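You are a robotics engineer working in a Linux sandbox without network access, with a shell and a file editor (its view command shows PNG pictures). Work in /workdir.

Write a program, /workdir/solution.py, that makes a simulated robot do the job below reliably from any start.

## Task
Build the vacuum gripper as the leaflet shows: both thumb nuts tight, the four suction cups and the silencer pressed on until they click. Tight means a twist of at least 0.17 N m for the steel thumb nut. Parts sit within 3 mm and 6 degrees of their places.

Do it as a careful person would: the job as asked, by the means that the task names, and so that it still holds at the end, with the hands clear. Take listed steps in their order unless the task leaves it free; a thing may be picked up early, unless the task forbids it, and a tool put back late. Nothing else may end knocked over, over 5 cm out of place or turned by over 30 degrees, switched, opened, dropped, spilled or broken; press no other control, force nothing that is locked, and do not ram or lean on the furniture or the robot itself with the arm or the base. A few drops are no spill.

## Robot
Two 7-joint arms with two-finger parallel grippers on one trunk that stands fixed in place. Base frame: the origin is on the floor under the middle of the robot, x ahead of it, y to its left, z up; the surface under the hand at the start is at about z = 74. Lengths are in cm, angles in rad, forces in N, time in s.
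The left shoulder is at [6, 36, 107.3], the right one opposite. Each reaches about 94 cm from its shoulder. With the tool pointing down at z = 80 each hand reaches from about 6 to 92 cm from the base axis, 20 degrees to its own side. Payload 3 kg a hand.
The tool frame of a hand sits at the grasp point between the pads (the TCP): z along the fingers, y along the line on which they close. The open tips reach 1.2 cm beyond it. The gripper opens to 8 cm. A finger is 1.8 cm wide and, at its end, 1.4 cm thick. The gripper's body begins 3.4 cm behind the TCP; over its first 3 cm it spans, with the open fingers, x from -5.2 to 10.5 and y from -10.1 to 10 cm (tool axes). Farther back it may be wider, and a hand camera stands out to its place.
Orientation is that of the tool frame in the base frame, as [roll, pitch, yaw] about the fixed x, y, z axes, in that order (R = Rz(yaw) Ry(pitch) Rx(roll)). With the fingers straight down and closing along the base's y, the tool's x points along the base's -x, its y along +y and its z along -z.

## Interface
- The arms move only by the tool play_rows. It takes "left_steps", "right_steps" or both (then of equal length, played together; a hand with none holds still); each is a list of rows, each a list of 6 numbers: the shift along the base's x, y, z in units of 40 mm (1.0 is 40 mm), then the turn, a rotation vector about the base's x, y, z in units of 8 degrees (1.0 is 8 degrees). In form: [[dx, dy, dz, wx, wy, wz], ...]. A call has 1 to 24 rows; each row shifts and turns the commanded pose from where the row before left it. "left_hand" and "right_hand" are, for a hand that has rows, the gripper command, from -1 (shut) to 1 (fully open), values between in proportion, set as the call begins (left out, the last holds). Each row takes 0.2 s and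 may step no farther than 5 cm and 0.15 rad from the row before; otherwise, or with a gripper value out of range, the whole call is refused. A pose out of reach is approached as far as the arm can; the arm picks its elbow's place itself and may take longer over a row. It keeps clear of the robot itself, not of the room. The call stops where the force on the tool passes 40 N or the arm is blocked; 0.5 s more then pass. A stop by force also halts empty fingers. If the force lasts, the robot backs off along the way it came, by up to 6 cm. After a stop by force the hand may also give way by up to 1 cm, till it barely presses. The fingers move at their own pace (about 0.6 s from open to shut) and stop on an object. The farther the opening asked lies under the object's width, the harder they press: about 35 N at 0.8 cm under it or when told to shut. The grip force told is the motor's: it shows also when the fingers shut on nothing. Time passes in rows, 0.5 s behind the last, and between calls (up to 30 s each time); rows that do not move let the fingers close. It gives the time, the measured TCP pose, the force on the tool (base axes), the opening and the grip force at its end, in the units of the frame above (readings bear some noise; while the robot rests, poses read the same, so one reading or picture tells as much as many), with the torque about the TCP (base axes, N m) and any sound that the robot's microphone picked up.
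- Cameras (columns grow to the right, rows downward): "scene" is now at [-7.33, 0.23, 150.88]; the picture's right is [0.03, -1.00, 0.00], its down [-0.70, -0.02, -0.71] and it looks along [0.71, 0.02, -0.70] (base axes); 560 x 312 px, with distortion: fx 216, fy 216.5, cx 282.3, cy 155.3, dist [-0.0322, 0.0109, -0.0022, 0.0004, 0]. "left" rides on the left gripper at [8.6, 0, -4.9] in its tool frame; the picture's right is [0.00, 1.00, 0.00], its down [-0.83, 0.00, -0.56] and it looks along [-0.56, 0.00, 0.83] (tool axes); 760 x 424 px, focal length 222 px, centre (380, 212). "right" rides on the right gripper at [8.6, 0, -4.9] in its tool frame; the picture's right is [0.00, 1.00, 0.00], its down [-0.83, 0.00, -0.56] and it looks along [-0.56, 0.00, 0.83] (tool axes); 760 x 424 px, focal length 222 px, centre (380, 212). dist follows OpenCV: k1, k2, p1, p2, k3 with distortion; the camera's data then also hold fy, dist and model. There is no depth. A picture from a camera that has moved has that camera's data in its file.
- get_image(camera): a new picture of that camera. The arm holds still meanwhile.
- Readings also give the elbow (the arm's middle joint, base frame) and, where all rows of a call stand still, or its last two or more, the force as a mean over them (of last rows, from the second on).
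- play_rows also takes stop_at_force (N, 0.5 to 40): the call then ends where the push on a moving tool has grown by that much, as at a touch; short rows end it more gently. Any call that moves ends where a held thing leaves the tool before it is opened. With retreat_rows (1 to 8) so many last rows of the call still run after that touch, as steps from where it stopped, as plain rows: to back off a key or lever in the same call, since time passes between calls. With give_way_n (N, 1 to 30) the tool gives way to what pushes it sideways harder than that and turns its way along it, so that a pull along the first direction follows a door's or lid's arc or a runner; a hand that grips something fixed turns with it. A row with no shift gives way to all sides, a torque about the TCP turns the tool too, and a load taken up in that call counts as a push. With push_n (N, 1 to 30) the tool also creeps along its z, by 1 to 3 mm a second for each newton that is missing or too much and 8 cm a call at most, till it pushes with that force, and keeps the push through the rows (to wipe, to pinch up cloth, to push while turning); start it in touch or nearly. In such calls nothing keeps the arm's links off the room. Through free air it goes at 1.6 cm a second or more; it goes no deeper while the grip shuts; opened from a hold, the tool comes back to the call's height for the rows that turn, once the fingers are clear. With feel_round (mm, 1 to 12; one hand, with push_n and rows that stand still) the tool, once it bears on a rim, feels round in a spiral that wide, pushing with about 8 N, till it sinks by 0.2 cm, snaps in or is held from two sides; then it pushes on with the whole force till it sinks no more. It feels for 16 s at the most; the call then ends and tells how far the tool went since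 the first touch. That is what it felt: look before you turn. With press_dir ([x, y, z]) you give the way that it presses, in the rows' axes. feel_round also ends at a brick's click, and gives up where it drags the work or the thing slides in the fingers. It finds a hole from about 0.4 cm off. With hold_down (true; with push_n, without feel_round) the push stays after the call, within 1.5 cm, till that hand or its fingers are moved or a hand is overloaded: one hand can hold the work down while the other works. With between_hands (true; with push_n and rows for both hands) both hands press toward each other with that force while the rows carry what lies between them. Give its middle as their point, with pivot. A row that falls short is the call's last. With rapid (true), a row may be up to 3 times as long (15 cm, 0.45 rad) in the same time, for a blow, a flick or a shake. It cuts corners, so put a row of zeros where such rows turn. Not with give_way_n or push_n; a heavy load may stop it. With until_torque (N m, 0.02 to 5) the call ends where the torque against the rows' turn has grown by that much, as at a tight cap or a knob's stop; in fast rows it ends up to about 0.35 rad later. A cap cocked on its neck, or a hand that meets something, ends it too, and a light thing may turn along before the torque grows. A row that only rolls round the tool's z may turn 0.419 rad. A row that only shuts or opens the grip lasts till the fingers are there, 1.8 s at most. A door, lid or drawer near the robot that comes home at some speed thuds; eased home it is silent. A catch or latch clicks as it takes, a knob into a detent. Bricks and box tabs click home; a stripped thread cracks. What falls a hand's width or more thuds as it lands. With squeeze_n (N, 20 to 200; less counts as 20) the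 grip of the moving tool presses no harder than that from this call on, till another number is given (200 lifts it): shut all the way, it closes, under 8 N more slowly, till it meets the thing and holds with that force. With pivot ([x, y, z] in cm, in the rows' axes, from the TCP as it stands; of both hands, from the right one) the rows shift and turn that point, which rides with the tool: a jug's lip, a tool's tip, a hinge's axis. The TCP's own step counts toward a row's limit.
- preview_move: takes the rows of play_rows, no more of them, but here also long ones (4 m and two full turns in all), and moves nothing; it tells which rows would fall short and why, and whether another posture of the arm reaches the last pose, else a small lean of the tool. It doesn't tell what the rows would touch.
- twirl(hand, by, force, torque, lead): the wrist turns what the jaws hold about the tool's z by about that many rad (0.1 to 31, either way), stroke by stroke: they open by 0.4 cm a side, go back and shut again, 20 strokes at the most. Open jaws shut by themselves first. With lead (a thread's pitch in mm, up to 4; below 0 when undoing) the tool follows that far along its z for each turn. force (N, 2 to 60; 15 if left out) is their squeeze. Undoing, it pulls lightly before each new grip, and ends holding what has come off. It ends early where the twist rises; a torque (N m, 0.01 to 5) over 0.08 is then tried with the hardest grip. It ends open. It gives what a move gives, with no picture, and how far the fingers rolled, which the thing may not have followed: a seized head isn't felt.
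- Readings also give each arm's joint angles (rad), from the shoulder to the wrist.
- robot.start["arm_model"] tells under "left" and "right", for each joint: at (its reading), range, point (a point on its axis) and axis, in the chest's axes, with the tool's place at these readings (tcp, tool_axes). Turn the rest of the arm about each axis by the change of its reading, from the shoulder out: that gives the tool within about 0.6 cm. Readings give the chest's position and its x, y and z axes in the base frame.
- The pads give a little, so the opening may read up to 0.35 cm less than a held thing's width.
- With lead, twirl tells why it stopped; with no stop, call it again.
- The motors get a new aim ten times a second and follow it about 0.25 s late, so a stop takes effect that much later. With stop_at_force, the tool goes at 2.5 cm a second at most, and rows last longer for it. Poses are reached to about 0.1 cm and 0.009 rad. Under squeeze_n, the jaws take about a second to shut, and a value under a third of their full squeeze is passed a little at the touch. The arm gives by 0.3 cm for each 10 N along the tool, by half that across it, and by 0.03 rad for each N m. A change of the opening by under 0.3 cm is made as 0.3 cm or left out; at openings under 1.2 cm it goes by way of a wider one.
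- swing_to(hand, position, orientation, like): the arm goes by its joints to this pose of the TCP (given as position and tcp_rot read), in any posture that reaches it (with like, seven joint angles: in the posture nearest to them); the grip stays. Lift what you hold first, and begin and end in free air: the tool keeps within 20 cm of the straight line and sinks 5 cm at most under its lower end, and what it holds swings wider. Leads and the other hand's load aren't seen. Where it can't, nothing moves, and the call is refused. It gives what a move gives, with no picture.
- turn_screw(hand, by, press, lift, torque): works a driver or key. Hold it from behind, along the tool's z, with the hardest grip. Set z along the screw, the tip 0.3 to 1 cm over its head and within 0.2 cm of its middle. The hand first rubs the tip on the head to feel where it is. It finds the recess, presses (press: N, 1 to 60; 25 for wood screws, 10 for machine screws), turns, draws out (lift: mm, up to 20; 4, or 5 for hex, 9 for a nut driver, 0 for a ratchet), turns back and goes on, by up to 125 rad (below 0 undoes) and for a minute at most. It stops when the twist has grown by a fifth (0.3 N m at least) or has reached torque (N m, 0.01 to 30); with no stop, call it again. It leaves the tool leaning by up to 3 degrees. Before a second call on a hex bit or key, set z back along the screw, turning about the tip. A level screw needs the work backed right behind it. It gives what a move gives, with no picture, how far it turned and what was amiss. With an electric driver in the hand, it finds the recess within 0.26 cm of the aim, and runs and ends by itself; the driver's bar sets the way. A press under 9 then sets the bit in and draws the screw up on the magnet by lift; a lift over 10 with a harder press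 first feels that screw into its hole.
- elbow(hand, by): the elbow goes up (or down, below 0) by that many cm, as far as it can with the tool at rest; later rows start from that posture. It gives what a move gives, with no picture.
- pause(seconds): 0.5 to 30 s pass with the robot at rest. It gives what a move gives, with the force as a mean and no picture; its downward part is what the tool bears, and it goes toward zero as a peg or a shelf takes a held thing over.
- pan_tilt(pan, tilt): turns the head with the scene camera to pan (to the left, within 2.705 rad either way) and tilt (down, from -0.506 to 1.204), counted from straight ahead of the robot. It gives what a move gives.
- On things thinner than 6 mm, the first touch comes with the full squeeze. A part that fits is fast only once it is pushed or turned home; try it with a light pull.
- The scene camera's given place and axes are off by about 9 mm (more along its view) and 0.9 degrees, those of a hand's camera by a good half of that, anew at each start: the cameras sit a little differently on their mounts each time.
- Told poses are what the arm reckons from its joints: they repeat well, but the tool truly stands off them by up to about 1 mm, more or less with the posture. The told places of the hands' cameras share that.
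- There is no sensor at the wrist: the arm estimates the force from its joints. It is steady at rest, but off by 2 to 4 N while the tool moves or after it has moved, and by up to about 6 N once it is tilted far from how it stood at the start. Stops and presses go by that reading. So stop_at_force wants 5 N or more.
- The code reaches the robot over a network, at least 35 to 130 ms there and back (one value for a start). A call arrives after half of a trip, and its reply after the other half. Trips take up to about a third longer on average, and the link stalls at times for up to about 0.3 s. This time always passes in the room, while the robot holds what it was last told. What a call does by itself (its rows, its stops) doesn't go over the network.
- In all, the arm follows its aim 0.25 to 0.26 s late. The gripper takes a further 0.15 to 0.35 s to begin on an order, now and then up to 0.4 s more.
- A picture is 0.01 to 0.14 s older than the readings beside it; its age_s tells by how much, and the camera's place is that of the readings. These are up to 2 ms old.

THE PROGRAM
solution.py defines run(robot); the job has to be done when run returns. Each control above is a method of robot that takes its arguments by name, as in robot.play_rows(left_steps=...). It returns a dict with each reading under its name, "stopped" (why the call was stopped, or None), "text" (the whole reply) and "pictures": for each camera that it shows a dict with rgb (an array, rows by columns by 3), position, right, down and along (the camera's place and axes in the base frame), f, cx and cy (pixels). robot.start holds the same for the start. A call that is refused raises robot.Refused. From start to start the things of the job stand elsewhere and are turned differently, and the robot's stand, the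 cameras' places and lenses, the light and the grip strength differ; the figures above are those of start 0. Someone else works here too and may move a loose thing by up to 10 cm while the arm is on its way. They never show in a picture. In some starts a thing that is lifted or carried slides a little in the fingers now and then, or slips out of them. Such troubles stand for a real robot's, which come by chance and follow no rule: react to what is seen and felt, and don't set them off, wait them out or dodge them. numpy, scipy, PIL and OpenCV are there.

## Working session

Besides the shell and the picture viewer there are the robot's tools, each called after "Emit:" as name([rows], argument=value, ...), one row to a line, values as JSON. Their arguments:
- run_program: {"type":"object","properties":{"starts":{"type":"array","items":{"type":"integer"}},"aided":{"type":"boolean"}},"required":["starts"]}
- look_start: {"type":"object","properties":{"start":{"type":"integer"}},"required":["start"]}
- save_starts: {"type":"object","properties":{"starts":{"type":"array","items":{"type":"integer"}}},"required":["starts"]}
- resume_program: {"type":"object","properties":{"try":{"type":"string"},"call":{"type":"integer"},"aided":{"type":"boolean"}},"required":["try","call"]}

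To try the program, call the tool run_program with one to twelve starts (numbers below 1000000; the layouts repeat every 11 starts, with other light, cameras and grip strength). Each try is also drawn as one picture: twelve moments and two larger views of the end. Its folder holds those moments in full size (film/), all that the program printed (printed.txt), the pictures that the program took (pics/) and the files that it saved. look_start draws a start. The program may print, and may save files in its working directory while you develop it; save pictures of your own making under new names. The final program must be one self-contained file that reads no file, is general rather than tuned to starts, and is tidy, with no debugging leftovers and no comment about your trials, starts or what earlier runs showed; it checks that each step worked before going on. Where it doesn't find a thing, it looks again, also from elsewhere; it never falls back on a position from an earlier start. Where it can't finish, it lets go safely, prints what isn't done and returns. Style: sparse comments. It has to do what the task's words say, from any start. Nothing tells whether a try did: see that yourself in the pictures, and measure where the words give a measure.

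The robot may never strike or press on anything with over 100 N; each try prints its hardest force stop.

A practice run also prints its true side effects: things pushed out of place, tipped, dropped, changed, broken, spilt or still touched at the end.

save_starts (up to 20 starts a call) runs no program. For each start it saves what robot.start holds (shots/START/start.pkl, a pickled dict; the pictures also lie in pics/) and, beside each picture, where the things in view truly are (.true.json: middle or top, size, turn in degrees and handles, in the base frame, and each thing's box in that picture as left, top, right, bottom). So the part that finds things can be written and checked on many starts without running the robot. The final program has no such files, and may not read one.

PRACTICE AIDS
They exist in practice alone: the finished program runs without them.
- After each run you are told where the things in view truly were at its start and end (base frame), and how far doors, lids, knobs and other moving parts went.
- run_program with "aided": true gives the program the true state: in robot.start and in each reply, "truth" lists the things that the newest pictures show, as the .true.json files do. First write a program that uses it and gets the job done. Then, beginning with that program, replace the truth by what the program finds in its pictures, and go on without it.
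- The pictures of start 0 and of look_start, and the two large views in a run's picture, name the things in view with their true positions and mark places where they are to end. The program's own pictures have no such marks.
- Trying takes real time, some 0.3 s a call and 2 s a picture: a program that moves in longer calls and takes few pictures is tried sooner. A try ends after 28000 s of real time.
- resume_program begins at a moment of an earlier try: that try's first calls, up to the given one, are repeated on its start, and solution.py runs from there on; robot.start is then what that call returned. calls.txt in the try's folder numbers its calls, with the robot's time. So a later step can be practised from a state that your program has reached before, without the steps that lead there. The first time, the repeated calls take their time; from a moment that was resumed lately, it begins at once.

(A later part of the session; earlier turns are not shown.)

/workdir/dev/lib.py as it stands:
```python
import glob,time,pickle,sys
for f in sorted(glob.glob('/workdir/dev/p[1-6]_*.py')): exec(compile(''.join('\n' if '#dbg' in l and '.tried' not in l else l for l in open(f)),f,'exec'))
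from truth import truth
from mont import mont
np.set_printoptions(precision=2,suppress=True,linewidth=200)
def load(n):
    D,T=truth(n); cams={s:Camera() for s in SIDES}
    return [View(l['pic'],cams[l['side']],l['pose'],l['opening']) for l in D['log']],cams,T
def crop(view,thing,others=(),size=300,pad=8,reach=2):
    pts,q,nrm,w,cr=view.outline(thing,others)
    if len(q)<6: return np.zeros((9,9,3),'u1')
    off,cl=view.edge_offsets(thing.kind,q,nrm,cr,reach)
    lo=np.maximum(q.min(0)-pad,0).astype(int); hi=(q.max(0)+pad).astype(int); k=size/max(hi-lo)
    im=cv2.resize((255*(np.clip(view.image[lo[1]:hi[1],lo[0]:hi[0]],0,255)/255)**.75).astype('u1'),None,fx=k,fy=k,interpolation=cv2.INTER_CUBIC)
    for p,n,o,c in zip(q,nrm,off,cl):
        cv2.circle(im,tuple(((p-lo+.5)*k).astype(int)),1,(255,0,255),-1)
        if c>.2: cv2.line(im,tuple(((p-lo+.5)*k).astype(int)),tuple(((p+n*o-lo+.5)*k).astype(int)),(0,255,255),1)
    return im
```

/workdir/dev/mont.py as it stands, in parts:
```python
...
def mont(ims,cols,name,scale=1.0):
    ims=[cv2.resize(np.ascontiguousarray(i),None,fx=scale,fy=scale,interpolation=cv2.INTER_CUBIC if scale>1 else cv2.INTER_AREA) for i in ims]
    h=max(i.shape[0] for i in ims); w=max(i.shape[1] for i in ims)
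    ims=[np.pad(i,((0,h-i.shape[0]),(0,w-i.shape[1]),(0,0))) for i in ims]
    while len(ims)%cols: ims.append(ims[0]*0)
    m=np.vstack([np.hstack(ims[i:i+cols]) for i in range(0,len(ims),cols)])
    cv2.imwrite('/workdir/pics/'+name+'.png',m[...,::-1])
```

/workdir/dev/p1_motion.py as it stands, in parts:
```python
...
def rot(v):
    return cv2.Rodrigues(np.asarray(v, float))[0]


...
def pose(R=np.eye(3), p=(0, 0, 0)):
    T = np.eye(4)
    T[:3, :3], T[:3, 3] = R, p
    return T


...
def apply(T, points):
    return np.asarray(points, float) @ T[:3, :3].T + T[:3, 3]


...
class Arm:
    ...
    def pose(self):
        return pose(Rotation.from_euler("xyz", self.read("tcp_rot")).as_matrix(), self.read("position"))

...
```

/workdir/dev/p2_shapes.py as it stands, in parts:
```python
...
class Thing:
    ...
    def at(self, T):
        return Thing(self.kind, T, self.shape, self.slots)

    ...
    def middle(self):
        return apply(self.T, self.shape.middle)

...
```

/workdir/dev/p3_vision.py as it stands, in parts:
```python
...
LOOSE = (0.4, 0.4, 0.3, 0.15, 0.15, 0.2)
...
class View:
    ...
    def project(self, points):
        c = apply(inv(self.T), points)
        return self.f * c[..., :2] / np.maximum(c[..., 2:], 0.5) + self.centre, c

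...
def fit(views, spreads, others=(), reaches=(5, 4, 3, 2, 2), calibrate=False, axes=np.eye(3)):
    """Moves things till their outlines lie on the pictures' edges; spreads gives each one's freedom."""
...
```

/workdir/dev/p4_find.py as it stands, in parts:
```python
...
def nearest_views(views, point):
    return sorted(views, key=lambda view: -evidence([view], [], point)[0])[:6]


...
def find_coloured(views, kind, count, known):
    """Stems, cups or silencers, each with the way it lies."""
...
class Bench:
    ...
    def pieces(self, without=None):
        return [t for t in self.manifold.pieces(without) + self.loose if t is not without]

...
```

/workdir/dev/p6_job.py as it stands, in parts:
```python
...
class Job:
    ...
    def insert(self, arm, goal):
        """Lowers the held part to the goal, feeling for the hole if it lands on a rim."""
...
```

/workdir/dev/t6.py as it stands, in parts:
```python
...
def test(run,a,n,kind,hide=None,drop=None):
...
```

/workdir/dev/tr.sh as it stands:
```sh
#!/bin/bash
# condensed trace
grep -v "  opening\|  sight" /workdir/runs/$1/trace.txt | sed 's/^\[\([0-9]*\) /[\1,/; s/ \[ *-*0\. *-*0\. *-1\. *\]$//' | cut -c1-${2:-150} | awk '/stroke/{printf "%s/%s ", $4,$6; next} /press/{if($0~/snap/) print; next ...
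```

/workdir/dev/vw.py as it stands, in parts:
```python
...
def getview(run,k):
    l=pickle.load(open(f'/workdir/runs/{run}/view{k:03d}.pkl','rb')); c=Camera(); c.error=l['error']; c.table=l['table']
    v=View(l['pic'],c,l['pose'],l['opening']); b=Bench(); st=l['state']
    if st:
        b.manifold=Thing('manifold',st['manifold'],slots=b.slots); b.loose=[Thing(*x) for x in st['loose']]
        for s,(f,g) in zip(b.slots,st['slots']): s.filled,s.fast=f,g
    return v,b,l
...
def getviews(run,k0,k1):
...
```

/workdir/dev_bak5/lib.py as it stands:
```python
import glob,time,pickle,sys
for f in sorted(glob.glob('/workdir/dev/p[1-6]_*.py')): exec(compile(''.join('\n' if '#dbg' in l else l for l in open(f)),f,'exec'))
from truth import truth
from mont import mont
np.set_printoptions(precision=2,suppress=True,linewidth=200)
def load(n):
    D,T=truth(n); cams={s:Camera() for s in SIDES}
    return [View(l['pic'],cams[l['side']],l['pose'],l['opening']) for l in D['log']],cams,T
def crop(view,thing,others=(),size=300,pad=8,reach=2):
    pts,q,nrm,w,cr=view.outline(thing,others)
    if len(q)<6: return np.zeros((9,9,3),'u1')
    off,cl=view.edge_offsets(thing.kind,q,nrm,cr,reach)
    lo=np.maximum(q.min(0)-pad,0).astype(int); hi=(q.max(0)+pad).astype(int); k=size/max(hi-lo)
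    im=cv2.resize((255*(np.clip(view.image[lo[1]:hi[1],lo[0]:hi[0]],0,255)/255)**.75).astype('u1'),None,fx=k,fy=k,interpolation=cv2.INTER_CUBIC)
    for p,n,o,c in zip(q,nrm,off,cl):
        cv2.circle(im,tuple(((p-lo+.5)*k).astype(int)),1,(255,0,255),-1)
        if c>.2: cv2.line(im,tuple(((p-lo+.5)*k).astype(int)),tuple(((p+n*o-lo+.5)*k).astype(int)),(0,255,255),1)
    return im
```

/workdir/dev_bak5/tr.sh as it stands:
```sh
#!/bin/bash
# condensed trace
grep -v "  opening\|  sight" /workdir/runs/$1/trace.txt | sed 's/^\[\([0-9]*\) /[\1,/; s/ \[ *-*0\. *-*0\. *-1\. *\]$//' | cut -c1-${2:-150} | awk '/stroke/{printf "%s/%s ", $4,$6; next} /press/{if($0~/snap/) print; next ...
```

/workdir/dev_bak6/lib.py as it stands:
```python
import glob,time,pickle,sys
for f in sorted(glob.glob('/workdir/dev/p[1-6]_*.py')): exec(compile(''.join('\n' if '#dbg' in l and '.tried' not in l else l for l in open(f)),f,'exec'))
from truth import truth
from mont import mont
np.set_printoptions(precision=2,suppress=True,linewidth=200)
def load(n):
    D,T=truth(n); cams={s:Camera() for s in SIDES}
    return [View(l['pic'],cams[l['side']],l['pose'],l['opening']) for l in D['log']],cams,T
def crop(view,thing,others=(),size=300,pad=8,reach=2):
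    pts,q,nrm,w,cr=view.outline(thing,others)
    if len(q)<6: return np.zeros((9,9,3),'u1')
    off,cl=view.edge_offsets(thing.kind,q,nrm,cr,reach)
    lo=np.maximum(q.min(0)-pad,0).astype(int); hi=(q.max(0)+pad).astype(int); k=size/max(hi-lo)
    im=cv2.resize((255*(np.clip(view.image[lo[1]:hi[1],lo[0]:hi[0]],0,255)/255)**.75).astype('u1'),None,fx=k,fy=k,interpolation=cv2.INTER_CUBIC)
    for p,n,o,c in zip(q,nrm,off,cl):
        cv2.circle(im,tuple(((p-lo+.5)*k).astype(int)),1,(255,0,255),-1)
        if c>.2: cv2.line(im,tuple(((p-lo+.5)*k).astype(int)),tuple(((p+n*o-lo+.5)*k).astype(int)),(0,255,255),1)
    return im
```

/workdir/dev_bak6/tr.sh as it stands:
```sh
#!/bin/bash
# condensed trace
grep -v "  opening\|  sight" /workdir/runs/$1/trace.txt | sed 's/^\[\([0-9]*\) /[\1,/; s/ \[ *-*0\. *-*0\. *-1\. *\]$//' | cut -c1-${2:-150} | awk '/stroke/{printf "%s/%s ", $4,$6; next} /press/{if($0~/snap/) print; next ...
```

```bash
cd /workdir/dev; cat > /tmp/v.py <<'EOF'
import sys; sys.path.insert(0,'/workdir/dev')
from vw import *
ims=[]
def cropat(v,m,r=2.6,s=380):
    p,c=v.project(np.array([m])); p=p[0]; k=int(r*v.f/c[0,2]*1.2)+2; x0,y0=max(int(p[0])-k,0),max(int(p[1])-k,0)
    im=(255*(np.clip(v.image,0,255)/255)**.75).astype('u1')[y0:y0+2*k,x0:x0+2*k]
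    return cv2.resize(im,(s,s),interpolation=cv2.INTER_CUBIC)
v,b,l=getview('022_start9',149); ims.append(cropat(v,(72,3.2,74.6)))
vs,_,_=getviews('022_start9',137,148)
for v in nearest_views(vs,np.array([72,3.2,74.6]))[:3]: ims.append(cropat(v,(72,3.2,74.6)))
v,b,l=getview('022_start9',84); ims.append(cropat(v,(75.1,-27.7,74.6)))
vs,_,_=getviews('022_start9',64,75)
for v in nearest_views(vs,np.array([75.1,-27.7,74.6]))[:2]: ims.append(cropat(v,(75.1,-27.7,74.6)))
v,b,l=getview('022_start9',82); ims.append(cropat(v,apply(v.hand,(0,0,.8))))
mont(ims,4,'nutsv')
print([t for t in l['state']['truth'] if 'nut' in t['name']])
v,b,l=getview('022_start9',149);print([t for t in l['state']['truth'] if 'nut' in t['name']])
EOF
python /tmp/v.py
```

```text
[{'name': 'steel thumb nut', 'centre': [75.2, -27.7, 74.7], 'size': [2.5, 2.5, 1.4], 'yaw': 161.0, 'tilt': 0, 'foot_top_z': [74.0, 75.4]}, {'name': 'steel thumb nut', 'centre': [76.8, -11.4, 79.7], 'size': [2.5, 2.5, 1.4], 'yaw': 2.0, 'tilt': 0, 'foot_top_z': [79.0, 80.4]}]
[{'name': 'steel thumb nut', 'centre': [72.0, 3.2, 74.7], 'size': [2.5, 2.5, 1.4], 'yaw': 31.0, 'tilt': 180, 'foot_top_z': [74.0, 75.4]}, {'name': 'steel thumb nut', 'centre': [76.7, -11.4, 77.5], 'size': [2.5, 2.5, 1.4], 'yaw': -20.0, 'tilt': 0, 'foot_top_z': [76.8, 78.2]}]
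```

View /workdir/pics/nutsv.png

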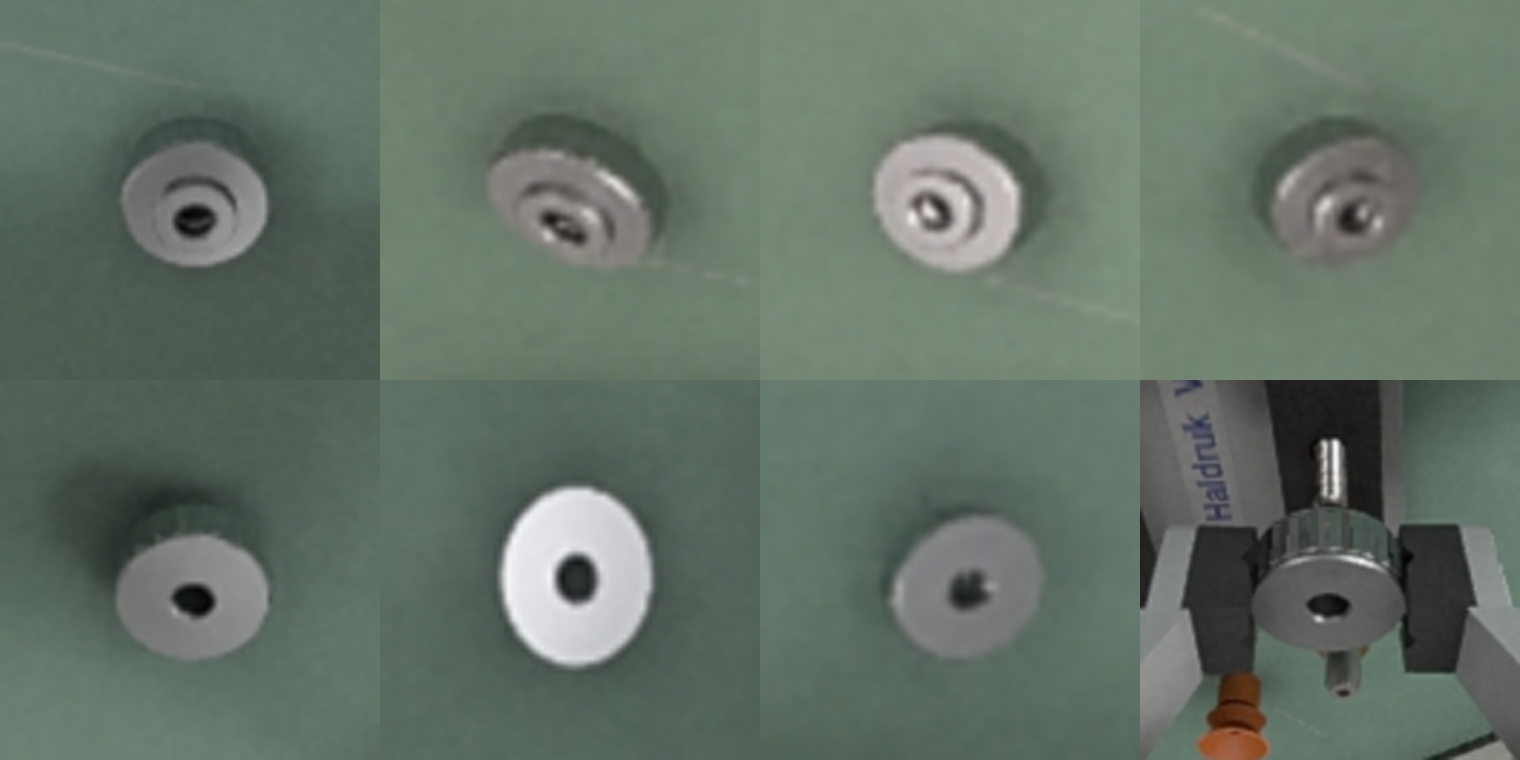

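```bash
cd /workdir; f(){ dev/tr.sh $1 175 | grep -v "  insert\|  leant\|  sits" | sed 's/survey \(.*\) lacking \({[^}]*}\).*/survey \1 \2/; s/(stopped in row.*the force on the tool/(force/' | cut -c1-${2:-150}; }; f 022_start10 | head -92
```

```text
[19,v12 t17] survey [79.52 15.16] -109.95 0.95 {}
[19,v12 t17] haul [-2  0  0] []
[22,v13 t54] take manifold left [78.89 13.45 76.2 ] seen 0.84 [-0.01 -0.02  0.  ]
[45,v25 t76] survey [77.57 15.15] -110.65 0.96 {}
[48,v26 t97] take stem left [64.08  4.23 76.15] seen 0.72 [ 0.02  0.01 -0.  ]
[60,v30 t114] take stem left [68.98 32.64 76.15] seen 0.87 [-0.01 -0.1  -0.  ]
[74,v34 t134] take stem left [58.09 30.34 76.15] seen 0.85 [ 0.03 -0.07 -0.  ]
[77,v34 t142] FORCED DROP stem manifold [77.36 19.16 83.31]
[79,v34 t144] TROUBLE the stem slipped out of the fingers
[98,v46 t159] survey [77.57 15.14] -110.64 0.91 {}
[98,v46 t159]    astray stem [76.95 19.18 78.03] [-0.01 -0.    1.  ] [-0.01 -0.    1.  ] 0.87
[101,v47 t185] take stem left [76.92 19.17 78.03] seen 0.48 [-0.02 -0.02 -0.  ]
[101,v47 t185] TROUBLE the stem is not where it was
[120,v59 t201] survey [77.57 15.15] -110.62 0.94 {}
[120,v59 t201]    astray stem [76.99 19.21 78.06] [-0.01 -0.    1.  ] [-0.01 -0.    1.  ] 0.87
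[123,v60 t228] take stem left [76.94 19.19 78.06] seen 0.72 [-0.04 -0.02 -0.  ]
[128,v60 t238] set down None [-0.09  0.01 -0.04] [0.7, -0.3, 0.5] [62.83  5.21 76.98]
[148,v72 t256] survey [77.58 15.14] -110.64 0.94 {}
[151,v73 t281] take stem left [62.72  5.16 76.15] seen 0.71 [-0.08 -0.03 -0.  ]
[165,v77 t301] take stem left [67.82 21.33 76.15] seen 0.87 [ 0.03 -0.01 -0.  ]
[179,v81 t320] take bar left [61.46 21.01 74.5 ] seen 0.93 [ 0.01 -0.05 -0.  ]
[193,v85 t343] take bar left [73.17 38.58 74.5 ] seen 0.78 [ 0.   -0.09 -0.  ]
[196,v85 t350] FORCED DROP bar manifold [74.85 12.17 82.41]
[198,v85 t353] TROUBLE the bar slipped out of the fingers
[217,v97 t369] survey [77.57 15.16] -110.68 0.81 {}
[217,v97 t369]    astray bar [76.24 11.64 76.36] [0.37 0.93 0.  ] [ 0.1  -0.04  0.99] 0.8
[220,v98 t406] take bar right [76.19 11.62 76.36] seen 0.89 [-0.06 -0.02 -0.  ] [ 0.07  0.18 -0.98]
[225,v98 t417] set down None [-0.06 -0.03 -0.09] [1.4, -2.2, -1.3] [59.33  0.7  76.02]
[227,v98 t422] swing right [ 58.   -54.03  95.11] [-1.5   0.45  1.22  2.16 -0.55  0.9   0.04]
[246,v110 t438] survey [77.58 15.15] -110.69 0.89 {}
[249,v111 t457] take bar left [62.86  5.11 74.5 ] seen 0.89 [ 0.01 -0.06 -0.  ]
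[263,v115 t479] take nut left [ 63.84 -10.91  74.7 ] seen 0.76 [-0.07  0.05  0.  ]
0.83/0.0 1.66/0.0 2.49/0.0 3.33/0.0 4.16/0.0 4.99/0.0 5.82/0.0 5.98/0.0 [309,v117 t585]   felt twist -0.1 [0.09 0.05 0.16 0.18 0.13 0.27 0.17 0.24 0.2
6.1/0.24 [312,v117 t591]   pulled up 0.2 [0.7, 0.8, 2.9] 78.38
[316,v117 t597]   pulled up 0.2 [-1.5, 1.6, 2.5] 78.4
[322,v119 t613] take nut left [89.32 10.34 74.7 ] seen 0.92 [-0.04 -0.05 -0.  ] [ 0.58 -0.02 -0.81]
[327,v119 t624] set down None [-0.    0.08 -0.01] [1.3, 0.1, 1.8] [62.23  5.33 75.78]
[330,v120 t628] take nut left [62.44  5.66 74.7 ] seen 0.92 [ 0.04 -0.02 -0.  ]
[333,v120 t636] FORCED DROP nut holder [80.46 35.59 82.55]
[335,v120 t639] TROUBLE the nut slipped out of the fingers
[354,v132 t655] survey [77.51 15.13] -111.91 0.82 {}
[354,v132 t655]    astray nut [82.23 41.56 75.31] [0.21 0.98 0.01] [0.21 0.98 0.01] 0.83
[357,v133 t691] take nut left [82.37 42.28 75.31] seen 0.51 [0.17 0.71 0.  ]
[358,v133 t695] TROUBLE the left hand did not get there (force changed by as much as was asked; the commanded pose now lies on th
[377,v145 t711] survey [77.5  15.12] -111.93 0.83 {}
[377,v145 t711]    astray nut [82.08 41.55 75.31] [0.22 0.98 0.03] [0.22 0.98 0.03] 0.86
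[380,v146 t748] take nut left [81.99 41.12 75.31] seen 0.54 [-0.12 -0.42  0.  ]
[385,v146 t758] set down None [ 0.06  0.03 -0.01] [2.2, 0.5, 2.9] [62.08  5.39 76.03]
[387,v146 t764] swing left [57.99 53.96 94.96] [-1.58  0.59  1.32  2.15 -0.72  0.97  0.16]
[406,v158 t781] survey [77.49 15.12] -111.93 0.82 {}
[406,v158 t781]    astray nut [62.    5.32 74.26] [0.   0.01 1.  ] [0.   0.01 1.  ] 0.81
[409,v159 t818] take nut right [62.03  5.28 74.26] seen 0.8 [ 0.03 -0.04 -0.  ]
[414,v159 t827] set down None [ 0.05 -0.02 -0.06] [0.5, -1.7, -1.4] [62.4   5.58 75.94]
[434,v171 t844] survey [77.49 15.11] -111.9 0.82 {}
[434,v171 t844]    astray nut [62.48  5.59 74.26] [-0.01  0.03  1.  ] [-0.01  0.03  1.  ] 0.83
[437,v172 t880] take nut left [62.48  5.55 74.26] seen 0.65 [-0.   -0.03 -0.  ]
[442,v172 t890] set down None [-0.05  0.02 -0.05] [0.1, -0.1, 0.7] [62.41  5.58 75.9 ]
[462,v184 t907] survey [77.49 15.13] -111.91 0.82 {}
[462,v184 t907]    astray nut [62.4   5.8  74.25] [-0.01  0.02  1.  ] [-0.01  0.02  1.  ] 0.8
[463,v184 t940] swing right [ 57.98 -53.99  94.96] [-1.53  0.48  1.24  2.17 -0.59  0.9   0.08]
[466,v185 t946] take nut left [62.46  5.79 74.25] seen 0.76 [ 0.06 -0.01 -0.  ]
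[471,v185 t956] set down None [-0.1   0.05 -0.1 ] [0.5, -0.6, 0.5] [62.41  5.59 75.91]
[491,v197 t973] survey [77.5  15.13] -111.88 0.85 {}
[491,v197 t973]    astray nut [62.33  5.66 74.29] [0.01 0.01 1.  ] [0.01 0.01 1.  ] 0.8
[494,v198 t1010] take nut right [62.33  5.61 74.29] seen 0.79 [ 0.01 -0.05 -0.  ]
[499,v198 t1019] set down None [ 0.02 -0.07 -0.06] [0.1, -2.1, -0.6] [62.37  5.6  75.92]
[519,v210 t1038] survey [77.49 15.12] -111.9 0.85 {}
[519,v210 t1038]    astray nut [62.36  5.58 74.27] [-0.02  0.01  1.  ] [-0.02  0.01  1.  ] 0.82
[522,v211 t1075] take nut right [62.37  5.57 74.27] seen 0.76 [ 0.01 -0.02 -0.  ]
[527,v211 t1084] set down None [-0.03 -0.01 -0.08] [-0.5, -2.1, -1.6] [62.43  5.59 75.94]
[547,v223 t1103] survey [77.49 15.13] -111.91 0.84 {}
[547,v223 t1103]    astray nut [62.39  5.71 74.28] [0.   0.02 1.  ] [0.   0.02 1.  ] 0.78
[550,v224 t1140] take nut right [62.39  5.67 74.28] seen 0.83 [ 0.   -0.04 -0.  ]
[555,v224 t1150] set down None [0.08 0.05 0.1 ] [-0.2, -0.8, -1.1] [62.41  5.59 75.9 ]
[575,v236 t1169] survey [77.49 15.12] -111.88 0.85 {}
[575,v236 t1169]    astray nut [62.4   5.74 74.28] [-0.    0.02  1.  ] [-0.    0.02  1.  ] 0.81
[578,v237 t1206] take nut left [62.47  5.75 74.28] seen 0.76 [ 0.07  0.01 -0.  ]
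[583,v237 t1215] set down None [ 0.09  0.02 -0.12] [0.1, -0.9, 0.0] [62.37  5.6  75.9 ]
[585,v237 t1220] swing left [57.91 53.92 94.91] [-1.55  0.52  1.28  2.17 -0.65  0.92  0.11]
[604,v249 t1237] survey [77.49 15.11] -111.93 0.84 {}
[604,v249 t1237]    astray nut [62.42  5.65 74.26] [0.   0.02 1.  ] [0.   0.02 1.  ] 0.81
[607,v250 t1272] take nut left [62.44  5.62 74.26] seen 0.69 [ 0.01 -0.03  0.  ]
[608,v250 t1277] TROUBLE the left hand did not get there (force changed by as much as was asked; the commanded pose now lies on t
[627,v262 t1293] survey [77.5  15.12] -111.89 0.84 {}
[627,v262 t1293]    astray nut [57.82 -2.71 74.22] [-0.    0.05  1.  ] [-0.    0.05  1.  ] 0.8
[630,v263 t1329] take nut right [57.78 -2.68 74.22] seen 0.79 [-0.04  0.03 -0.  ]
[631,v263 t1333] TROUBLE the right hand did not get there (force changed by as much as was asked; the commanded pose now lies on
[650,v275 t1351] survey [77.49 15.12] -111.92 0.82 {}
[650,v275 t1351]    astray nut [57.81 -2.69 74.19] [-0.01  0.04  1.  ] [-0.01  0.04  1.  ] 0.8
[651,v275 t1384] swing right [ 57.94 -54.03  95.05] [-1.49  0.43  1.2   2.17 -0.52  0.87  0.04]
[654,v276 t1389] take nut left [57.9  -2.67 74.19] seen 0.77 [0.09 0.02 0.  ]
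[659,v276 t1399] set down None [ 0.01  0.05 -0.13] [0.9, -0.6, -0.3] [62.42  5.58 76.01]
```

```bash
cd /workdir; f(){ dev/tr.sh $1 175 | grep -v "  insert\|  leant\|  sits" | sed 's/survey \(.*\) lacking \({[^}]*}\).*/survey \1 \2/; s/(stopped in row.*the force on the tool/(force/' | cut -c1-${2:-150}; }; f 022_start15 | grep -A6 "FORCED\|pulled\|hand over" | head -70; echo; f 022_start17 | grep -A5 "FORCED\|pulled" | head -40
```

```text
[54,v21 t100] FORCED DROP stem manifold [60.15 -1.75 83.38]
[56,v21 t102] TROUBLE the stem slipped out of the fingers
[75,v33 t118] survey [61.74 -2.43] -94.1 0.87 {}
[75,v33 t118]    astray stem [64.04  0.25 76.5 ] [ 1.    0.03 -0.07] [ 1.    0.03 -0.07] 0.75
[78,v34 t154] take stem left [63.94  0.25 76.5 ] seen 0.72 [-0.1  -0.06 -0.  ]
[83,v34 t164] set down None [-0.08  0.01 -0.15] [2.0, 1.3, 0.8] [68.34 13.63 75.79]
[103,v46 t180] survey [61.75 -2.44] -94.12 0.89 {}
--
[112,v47 t212] hand over [ 0.   -0.73 -0.68] [ 0.    0.73 -0.68] [1. 0. 0.] [70.  6. 95.]
[124,v48 t232] set down STOP [ 0.04 -0.    0.31] [-0.1, -0.7, 1.9] [ 76.  -11.6  76.7]
[127,v49 t235] take stem right [ 76.14 -11.56  76.15] seen 0.85 [ 0.1   0.04 -0.  ]
[142,v53 t256] take stem right [ 85.18 -10.09  76.15] seen 0.75 [-0.06 -0.02 -0.  ] [ 0.34  0.02 -0.94]
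[147,v53 t266] set down None [ 0.01  0.01 -0.  ] [-0.4, 0.8, 3.8] [ 75.84 -11.57  76.57]
[150,v54 t269] take stem right [ 76.07 -11.62  76.15] seen 0.89 [ 0.06 -0.02 -0.  ]
[164,v58 t288] take bar right [77.31 -4.57 74.5 ] seen 0.91 [-0.01  0.01 -0.  ]
--
[175,v59 t308] FORCED DROP bar manifold [59.71 -3.3  82.45]
[177,v59 t310] TROUBLE the bar slipped out of the fingers
[196,v71 t328] survey [61.73 -2.43] -94.1 0.87 {}
[196,v71 t328]    astray bar [61.31 -3.54 76.29] [-0.1  -0.99 -0.  ] [ 0.03 -0.    1.  ] 0.92
[199,v72 t363] take bar left [61.18 -3.59 76.29] seen 0.92 [-0.13 -0.05 -0.  ] [-0.02 -0.2  -0.98]
[204,v72 t372] set down None [-0.08  0.04 -0.04] [2.3, 0.0, -1.5] [67.91 16.48 75.79]
[224,v84 t389] survey [61.73 -2.4 ] -94.05 0.88 {}
--
6.17/0.26 [310,v95 t579]   pulled up 0.1 [-1.3, -3.3, 7.0] 78.41
[314,v95 t585]   pulled up 0.31 [0.3, -1.8, 5.5] 78.41
[320,v97 t593] take nut right [ 59.97 -25.6   74.7 ] seen 0.92 [-0.08 -0.04 -0.  ]
[323,v97 t600] FORCED DROP nut manifold [59.17 -5.14 82.53]
[325,v97 t603] TROUBLE the nut slipped out of the fingers
[344,v109 t620] survey [61.7  -3.01] -106.27 0.81 {}
[344,v109 t620]    astray nut [59.78 -5.69 76.98] [ 0.74 -0.26  0.62] [ 0.74 -0.26  0.62] 0.78
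[346,v109 t656] swing left [57.99 53.95 95.  ] [-1.5   0.45  1.21  2.17 -0.54  0.88  0.05]
[349,v110 t662] take nut left [59.55 -5.63 76.98] seen 0.91 [-0.23  0.05  0.  ]
[354,v110 t672] set down None [ 0.03  0.02 -0.11] [-0.8, -1.1, -2.0] [64.82 13.35 75.99]
--
6.09/0.23 [425,v125 t818]   pulled up 0.25 [-0.1, 0.7, 3.4] 78.42
[429,v125 t825]   pulled up 0.57 [-2.8, 2.3, 3.5] 78.48
[435,v127 t844] take cup left [71.67  2.12 75.1 ] seen 0.85 [-0.21 -0.    0.  ]
[445,v129 t863]   text heard: snap
[445,v129 t863]   press 1.2 [63.11 -8.26 79.84] [-4.3  4.2 18.6] heard: snap None
[451,v131 t870] take cup left [ 60.46 -17.7   75.1 ] seen 0.85 [-0.19 -0.01  0.  ]
[464,v133 t893]   text heard: snap
[464,v133 t893]   press 1.6 [60.26  2.21 79.75] [-3.8  3.  26.3] heard: snap None
--
[474,v135 t915] FORCED DROP cup holder [ 66.02 -23.65  83.71]
[476,v135 t917] TROUBLE the cup slipped out of the fingers
[495,v147 t933] survey [61.65 -2.94] -106.27 0.86 {}
[498,v148 t951] take cup right [ 79.55 -19.94  75.1 ] seen 0.84 [-0.04 -0.03  0.  ]
[510,v150 t973]   text heard: snap
[510,v150 t973]   press 1.2 [65.7   0.67 79.89] [-2.8 -5.1 21.2] heard: snap None
[516,v152 t980] take cup right [ 64.06 -24.54  74.96] seen 0.88 [0.   0.04 0.  ]
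--
[530,v153 t1004] hand over [ 0.    0.63 -0.78] [ 0.   -0.63 -0.78] [-1.  0. -0.] [70.  6. 95.]
[539,v154 t1019] swing right [ 58.18 -54.    95.01] [-1.54  0.52  1.27  2.16 -0.64  0.92  0.1 ]
[543,v154 t1027] set down STOP [-0.03  0.07  0.11] [1.5, 0.0, 1.0] [64.8 13.2 76.4]
[546,v155 t1030] take cup left [64.82 13.29 75.1 ] seen 0.85 [0.05 0.02 0.  ]
[559,v157 t1055]   text heard: snap
[559,v157 t1055]   press 1.6 [57.47 -6.6  79.89] [-4.9  3.7 26.9] heard: snap None
[565,v159 t1064] take silencer left [80.95  1.13 74.75] seen 0.74 [-0.12 -0.05  0.  ] [ 0.39  0.28 -0.88]
--
[579,v160 t1086] hand over [ 0.   -0.71 -0.71] [ 0.    0.71 -0.71] [1. 0. 0.] [70.  6. 95.]
[589,v161 t1103] FORCED DROP silencer manifold [62.41 -7.03 85.04]
[591,v161 t1105] TROUBLE the silencer slipped out of the fingers
[622,v181 t1160] survey [61.62 -2.89] -106.69 0.8 {'silencer': 1}
[622,v181 t1160] TROUBLE no silencer was found
[653,v201 t1246] survey [61.64 -2.89] -106.71 0.81 {'silencer': 1}
[653,v201 t1246] TROUBLE no silencer was found
[684,v221 t1332] survey [61.62 -2.88] -106.7 0.8 {'silencer': 1}

[65,v29 t141] FORCED DROP stem manifold [68.22 11.83 83.33]
[67,v29 t144] TROUBLE the stem slipped out of the fingers
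[86,v41 t162] survey [71.33  9.11] 155.82 0.87 {}
[86,v41 t162]    astray stem [67.56 12.14 77.95] [-0.01  0.02  1.  ] [-0.01  0.02  1.  ] 0.89
[89,v42 t199] take stem right [67.27 12.43 77.95] seen 0.86 [-0.29  0.29 -0.  ]
[94,v42 t209] set down None [ 0.05 -0.16 -0.06] [-0.6, 1.3, 1.5] [67.43 -8.57 76.89]
--
[153,v63 t325] FORCED DROP bar manifold [73.94  9.4  82.37]
[155,v63 t327] TROUBLE the bar slipped out of the fingers
[174,v75 t346] survey [71.31  9.11] 155.73 0.87 {}
[174,v75 t346]    astray bar [73.59  8.86 76.41] [ 0.89 -0.46 -0.01] [0.01 0.01 1.  ] 0.93
[177,v76 t382] take bar left [73.57  8.82 76.41] seen 0.94 [-0.02 -0.04 -0.  ]
[182,v76 t392] set down None [-0.04 -0.03  0.02] [-0.1, 0.6, 0.7] [67.6  -8.79 75.59]
--
6.08/0.3 [278,v99 t602]   pulled up 0.06 [1.7, -0.1, 6.4] 78.38
[282,v99 t608]   pulled up 0.24 [-1.5, 1.0, 4.7] 78.42
[288,v101 t616] take nut left [88.99 11.7  74.7 ] seen 0.92 [-0.    0.01 -0.  ] [ 0.58 -0.01 -0.81]
[293,v101 t627] set down None [-0.01 -0.06  0.24] [-0.5, 1.0, 4.2] [67.31 -8.87 75.81]
[296,v102 t632] take nut left [67.59 -8.85 74.7 ] seen 0.8 [-0.01  0.01  0.  ]
[299,v102 t639] FORCED DROP nut manifold [72.87  8.74 82.49]
[301,v102 t642] TROUBLE the nut slipped out of the fingers
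[320,v114 t661] survey [71.29  9.18] 155.44 0.81 {}
[320,v114 t661]    astray nut [69.39 10.66 76.12] [0.02 0.01 1.  ] [0.02 0.01 1.  ] 0.76
[320,v114 t661] TROUBLE no way was found to take a nut
[338,v126 t705] survey [71.28  9.18] 155.48 0.8 {}
```

```bash
cd /workdir/dev; cat > /tmp/v.py <<'EOF'
import sys; sys.path.insert(0,'/workdir/dev')
from vw import *
ims=[]
def cropat(v,m,r=6,s=380):
    p,c=v.project(np.array([m])); p=p[0]; k=int(r*v.f/c[0,2]*1.2)+2; x0,y0=max(int(p[0])-k,0),max(int(p[1])-k,0)
    im=(255*(np.clip(v.image,0,255)/255)**.75).astype('u1')[y0:y0+2*k,x0:x0+2*k]
    return cv2.resize(im,(s,s),interpolation=cv2.INTER_CUBIC)
for run,a,m in (('022_start15',162,(59.6,-6.1,77.4)),('022_start17',103,(69.4,10.7,76.5))):
    vs,_,l=getviews(run,a,a+11)
    for v in nearest_views(vs,np.array(m))[:4]: ims.append(cropat(v,m))
    print([t for t in l['state']['truth'] if 'nut' in t['name'] or 'cartr' in t['name'] or 'bar' in t['name']])
mont(ims,4,'nutsv')
EOF
python /tmp/v.py
```

```text
[{'name': 'clamp bar', 'centre': [58.7, -2.0, 76.3], 'size': [11.8, 2.2, 1.0], 'yaw': 73.0, 'tilt': 0, 'foot_top_z': [75.8, 76.8]}, {'name': 'clamp bar', 'centre': [64.3, -3.7, 76.3], 'size': [11.8, 2.2, 1.0], 'yaw': 73.0, 'tilt': 0, 'foot_top_z': [75.8, 76.8]}, {'name': 'steel thumb nut', 'centre': [64.3, -3.7, 77.5], 'size': [2.5, 2.5, 1.4], 'yaw': -60.0, 'tilt': 0, 'foot_top_z': [76.8, 78.2]}, {'name': 'steel thumb nut', 'centre': [58.8, -2.0, 77.5], 'size': [2.5, 2.5, 1.4], 'yaw': -142.0, 'tilt': 0, 'foot_top_z': [76.8, 78.2]}, {'name': 'silencer cartridge', 'centre': [59.6, -6.1, 77.4], 'size': [1.5, 1.5, 3.3], 'yaw': -155.0, 'tilt': 180, 'foot_top_z': [75.8, 79.1]}]
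[{'name': 'clamp bar', 'centre': [72.5, 11.9, 76.3], 'size': [11.8, 2.2, 1.0], 'yaw': 156.0, 'tilt': 0, 'foot_top_z': [75.8, 76.8]}, {'name': 'clamp bar', 'centre': [70.1, 6.5, 76.3], 'size': [11.8, 2.2, 1.0], 'yaw': 155.0, 'tilt': 0, 'foot_top_z': [75.8, 76.8]}, {'name': 'steel thumb nut', 'centre': [69.4, 10.7, 76.5], 'size': [2.5, 2.5, 1.4], 'yaw': 158.0, 'tilt': 180, 'foot_top_z': [75.8, 77.2]}, {'name': 'steel thumb nut', 'centre': [72.5, 11.9, 77.5], 'size': [2.5, 2.5, 1.4], 'yaw': -93.0, 'tilt': 0, 'foot_top_z': [76.8, 78.2]}, {'name': 'silencer cartridge', 'centre': [77.4, 22.7, 74.7], 'size': [1.5, 1.5, 3.3], 'yaw': -15.0, 'tilt': 90, 'foot_top_z': [74.0, 75.5]}]
```

View /workdir/pics/nutsv.png

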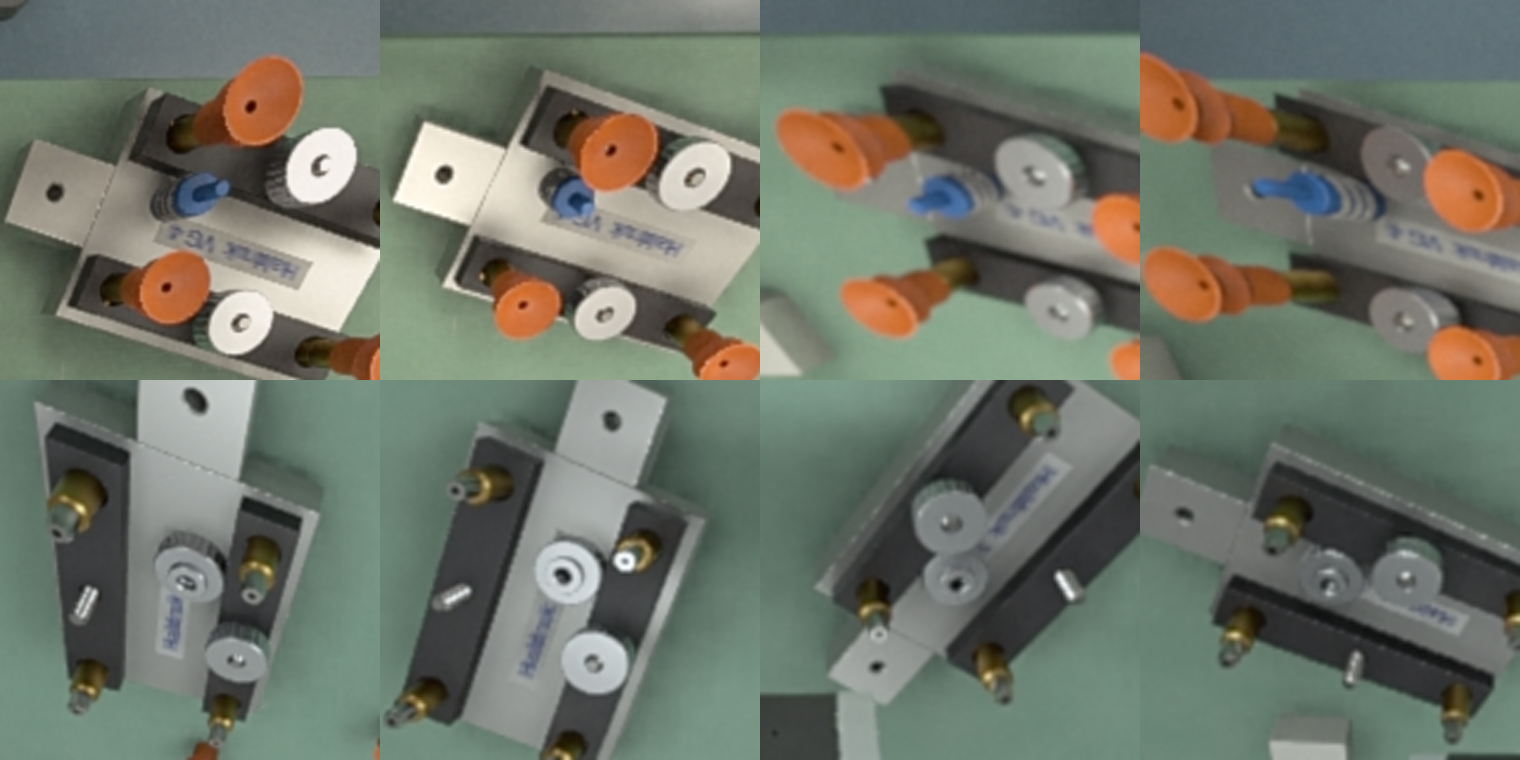

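```bash
cd /workdir/dev; cat > /tmp/v.py <<'EOF'
import sys; sys.path.insert(0,'/workdir/dev')
from t6 import *
vs,b,t=test('022_start15',162,20,'silencer')
T=pose(rot(X*np.pi),(59.6,-6.1,79.1)); t=Thing('silencer',T); nv=nearest_views(vs,t.middle); fit(nv,{t:LOOSE},b.pieces()); print(t.middle,t.support)
ims=[]
for v in nv:
    p=v.project(t.middle[None])[0][0].astype(int); x0,y0=max(p[0]-50,0),max(p[1]-50,0)
    t1=t.at(t.T); fit([v],{t1:np.zeros(6)},b.pieces(),reaches=(2,)); print(round(t1.support,2),end=' ')
    ims.append(crop(v,t,b.pieces(),size=250)); 
for v in nv:
    p=v.project(t.middle[None])[0][0].astype(int); x0,y0=max(p[0]-50,0),max(p[1]-50,0)
    ims.append(cv2.resize(np.dstack([v.masks['silencer']*255,v.usable*90,v.usable*90]).astype('u1')[y0:y0+100,x0:x0+100],(250,250)))
mont(ims,6,'nutsv')
print([ (x.middle,x.support,x.score) for x in find_coloured(vs,'silencer',1,b.pieces())])
EOF
OMP_NUM_THREADS=1 python /tmp/v.py
```

```text
022_start15 silencer 18s None
     [60.  -6.6 77.3]0.71/0.05 [59.7 -6.3 76.9]0.69/0.10 [59.6 -6.5 77.5]0.69/0.05 [59.1 -6.4 76.7]0.69/0.14 [60.1 -6.3 77.4]0.69/0.04 [59.4 -6.8 76.9]0.69/0.02 [60.1 -6.3 76.9]0.69/0.09
[59.73 -6.13 77.51] 0.2667178376763811
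0.23 0.26 0.33 0.19 0.17 0.28 []
```

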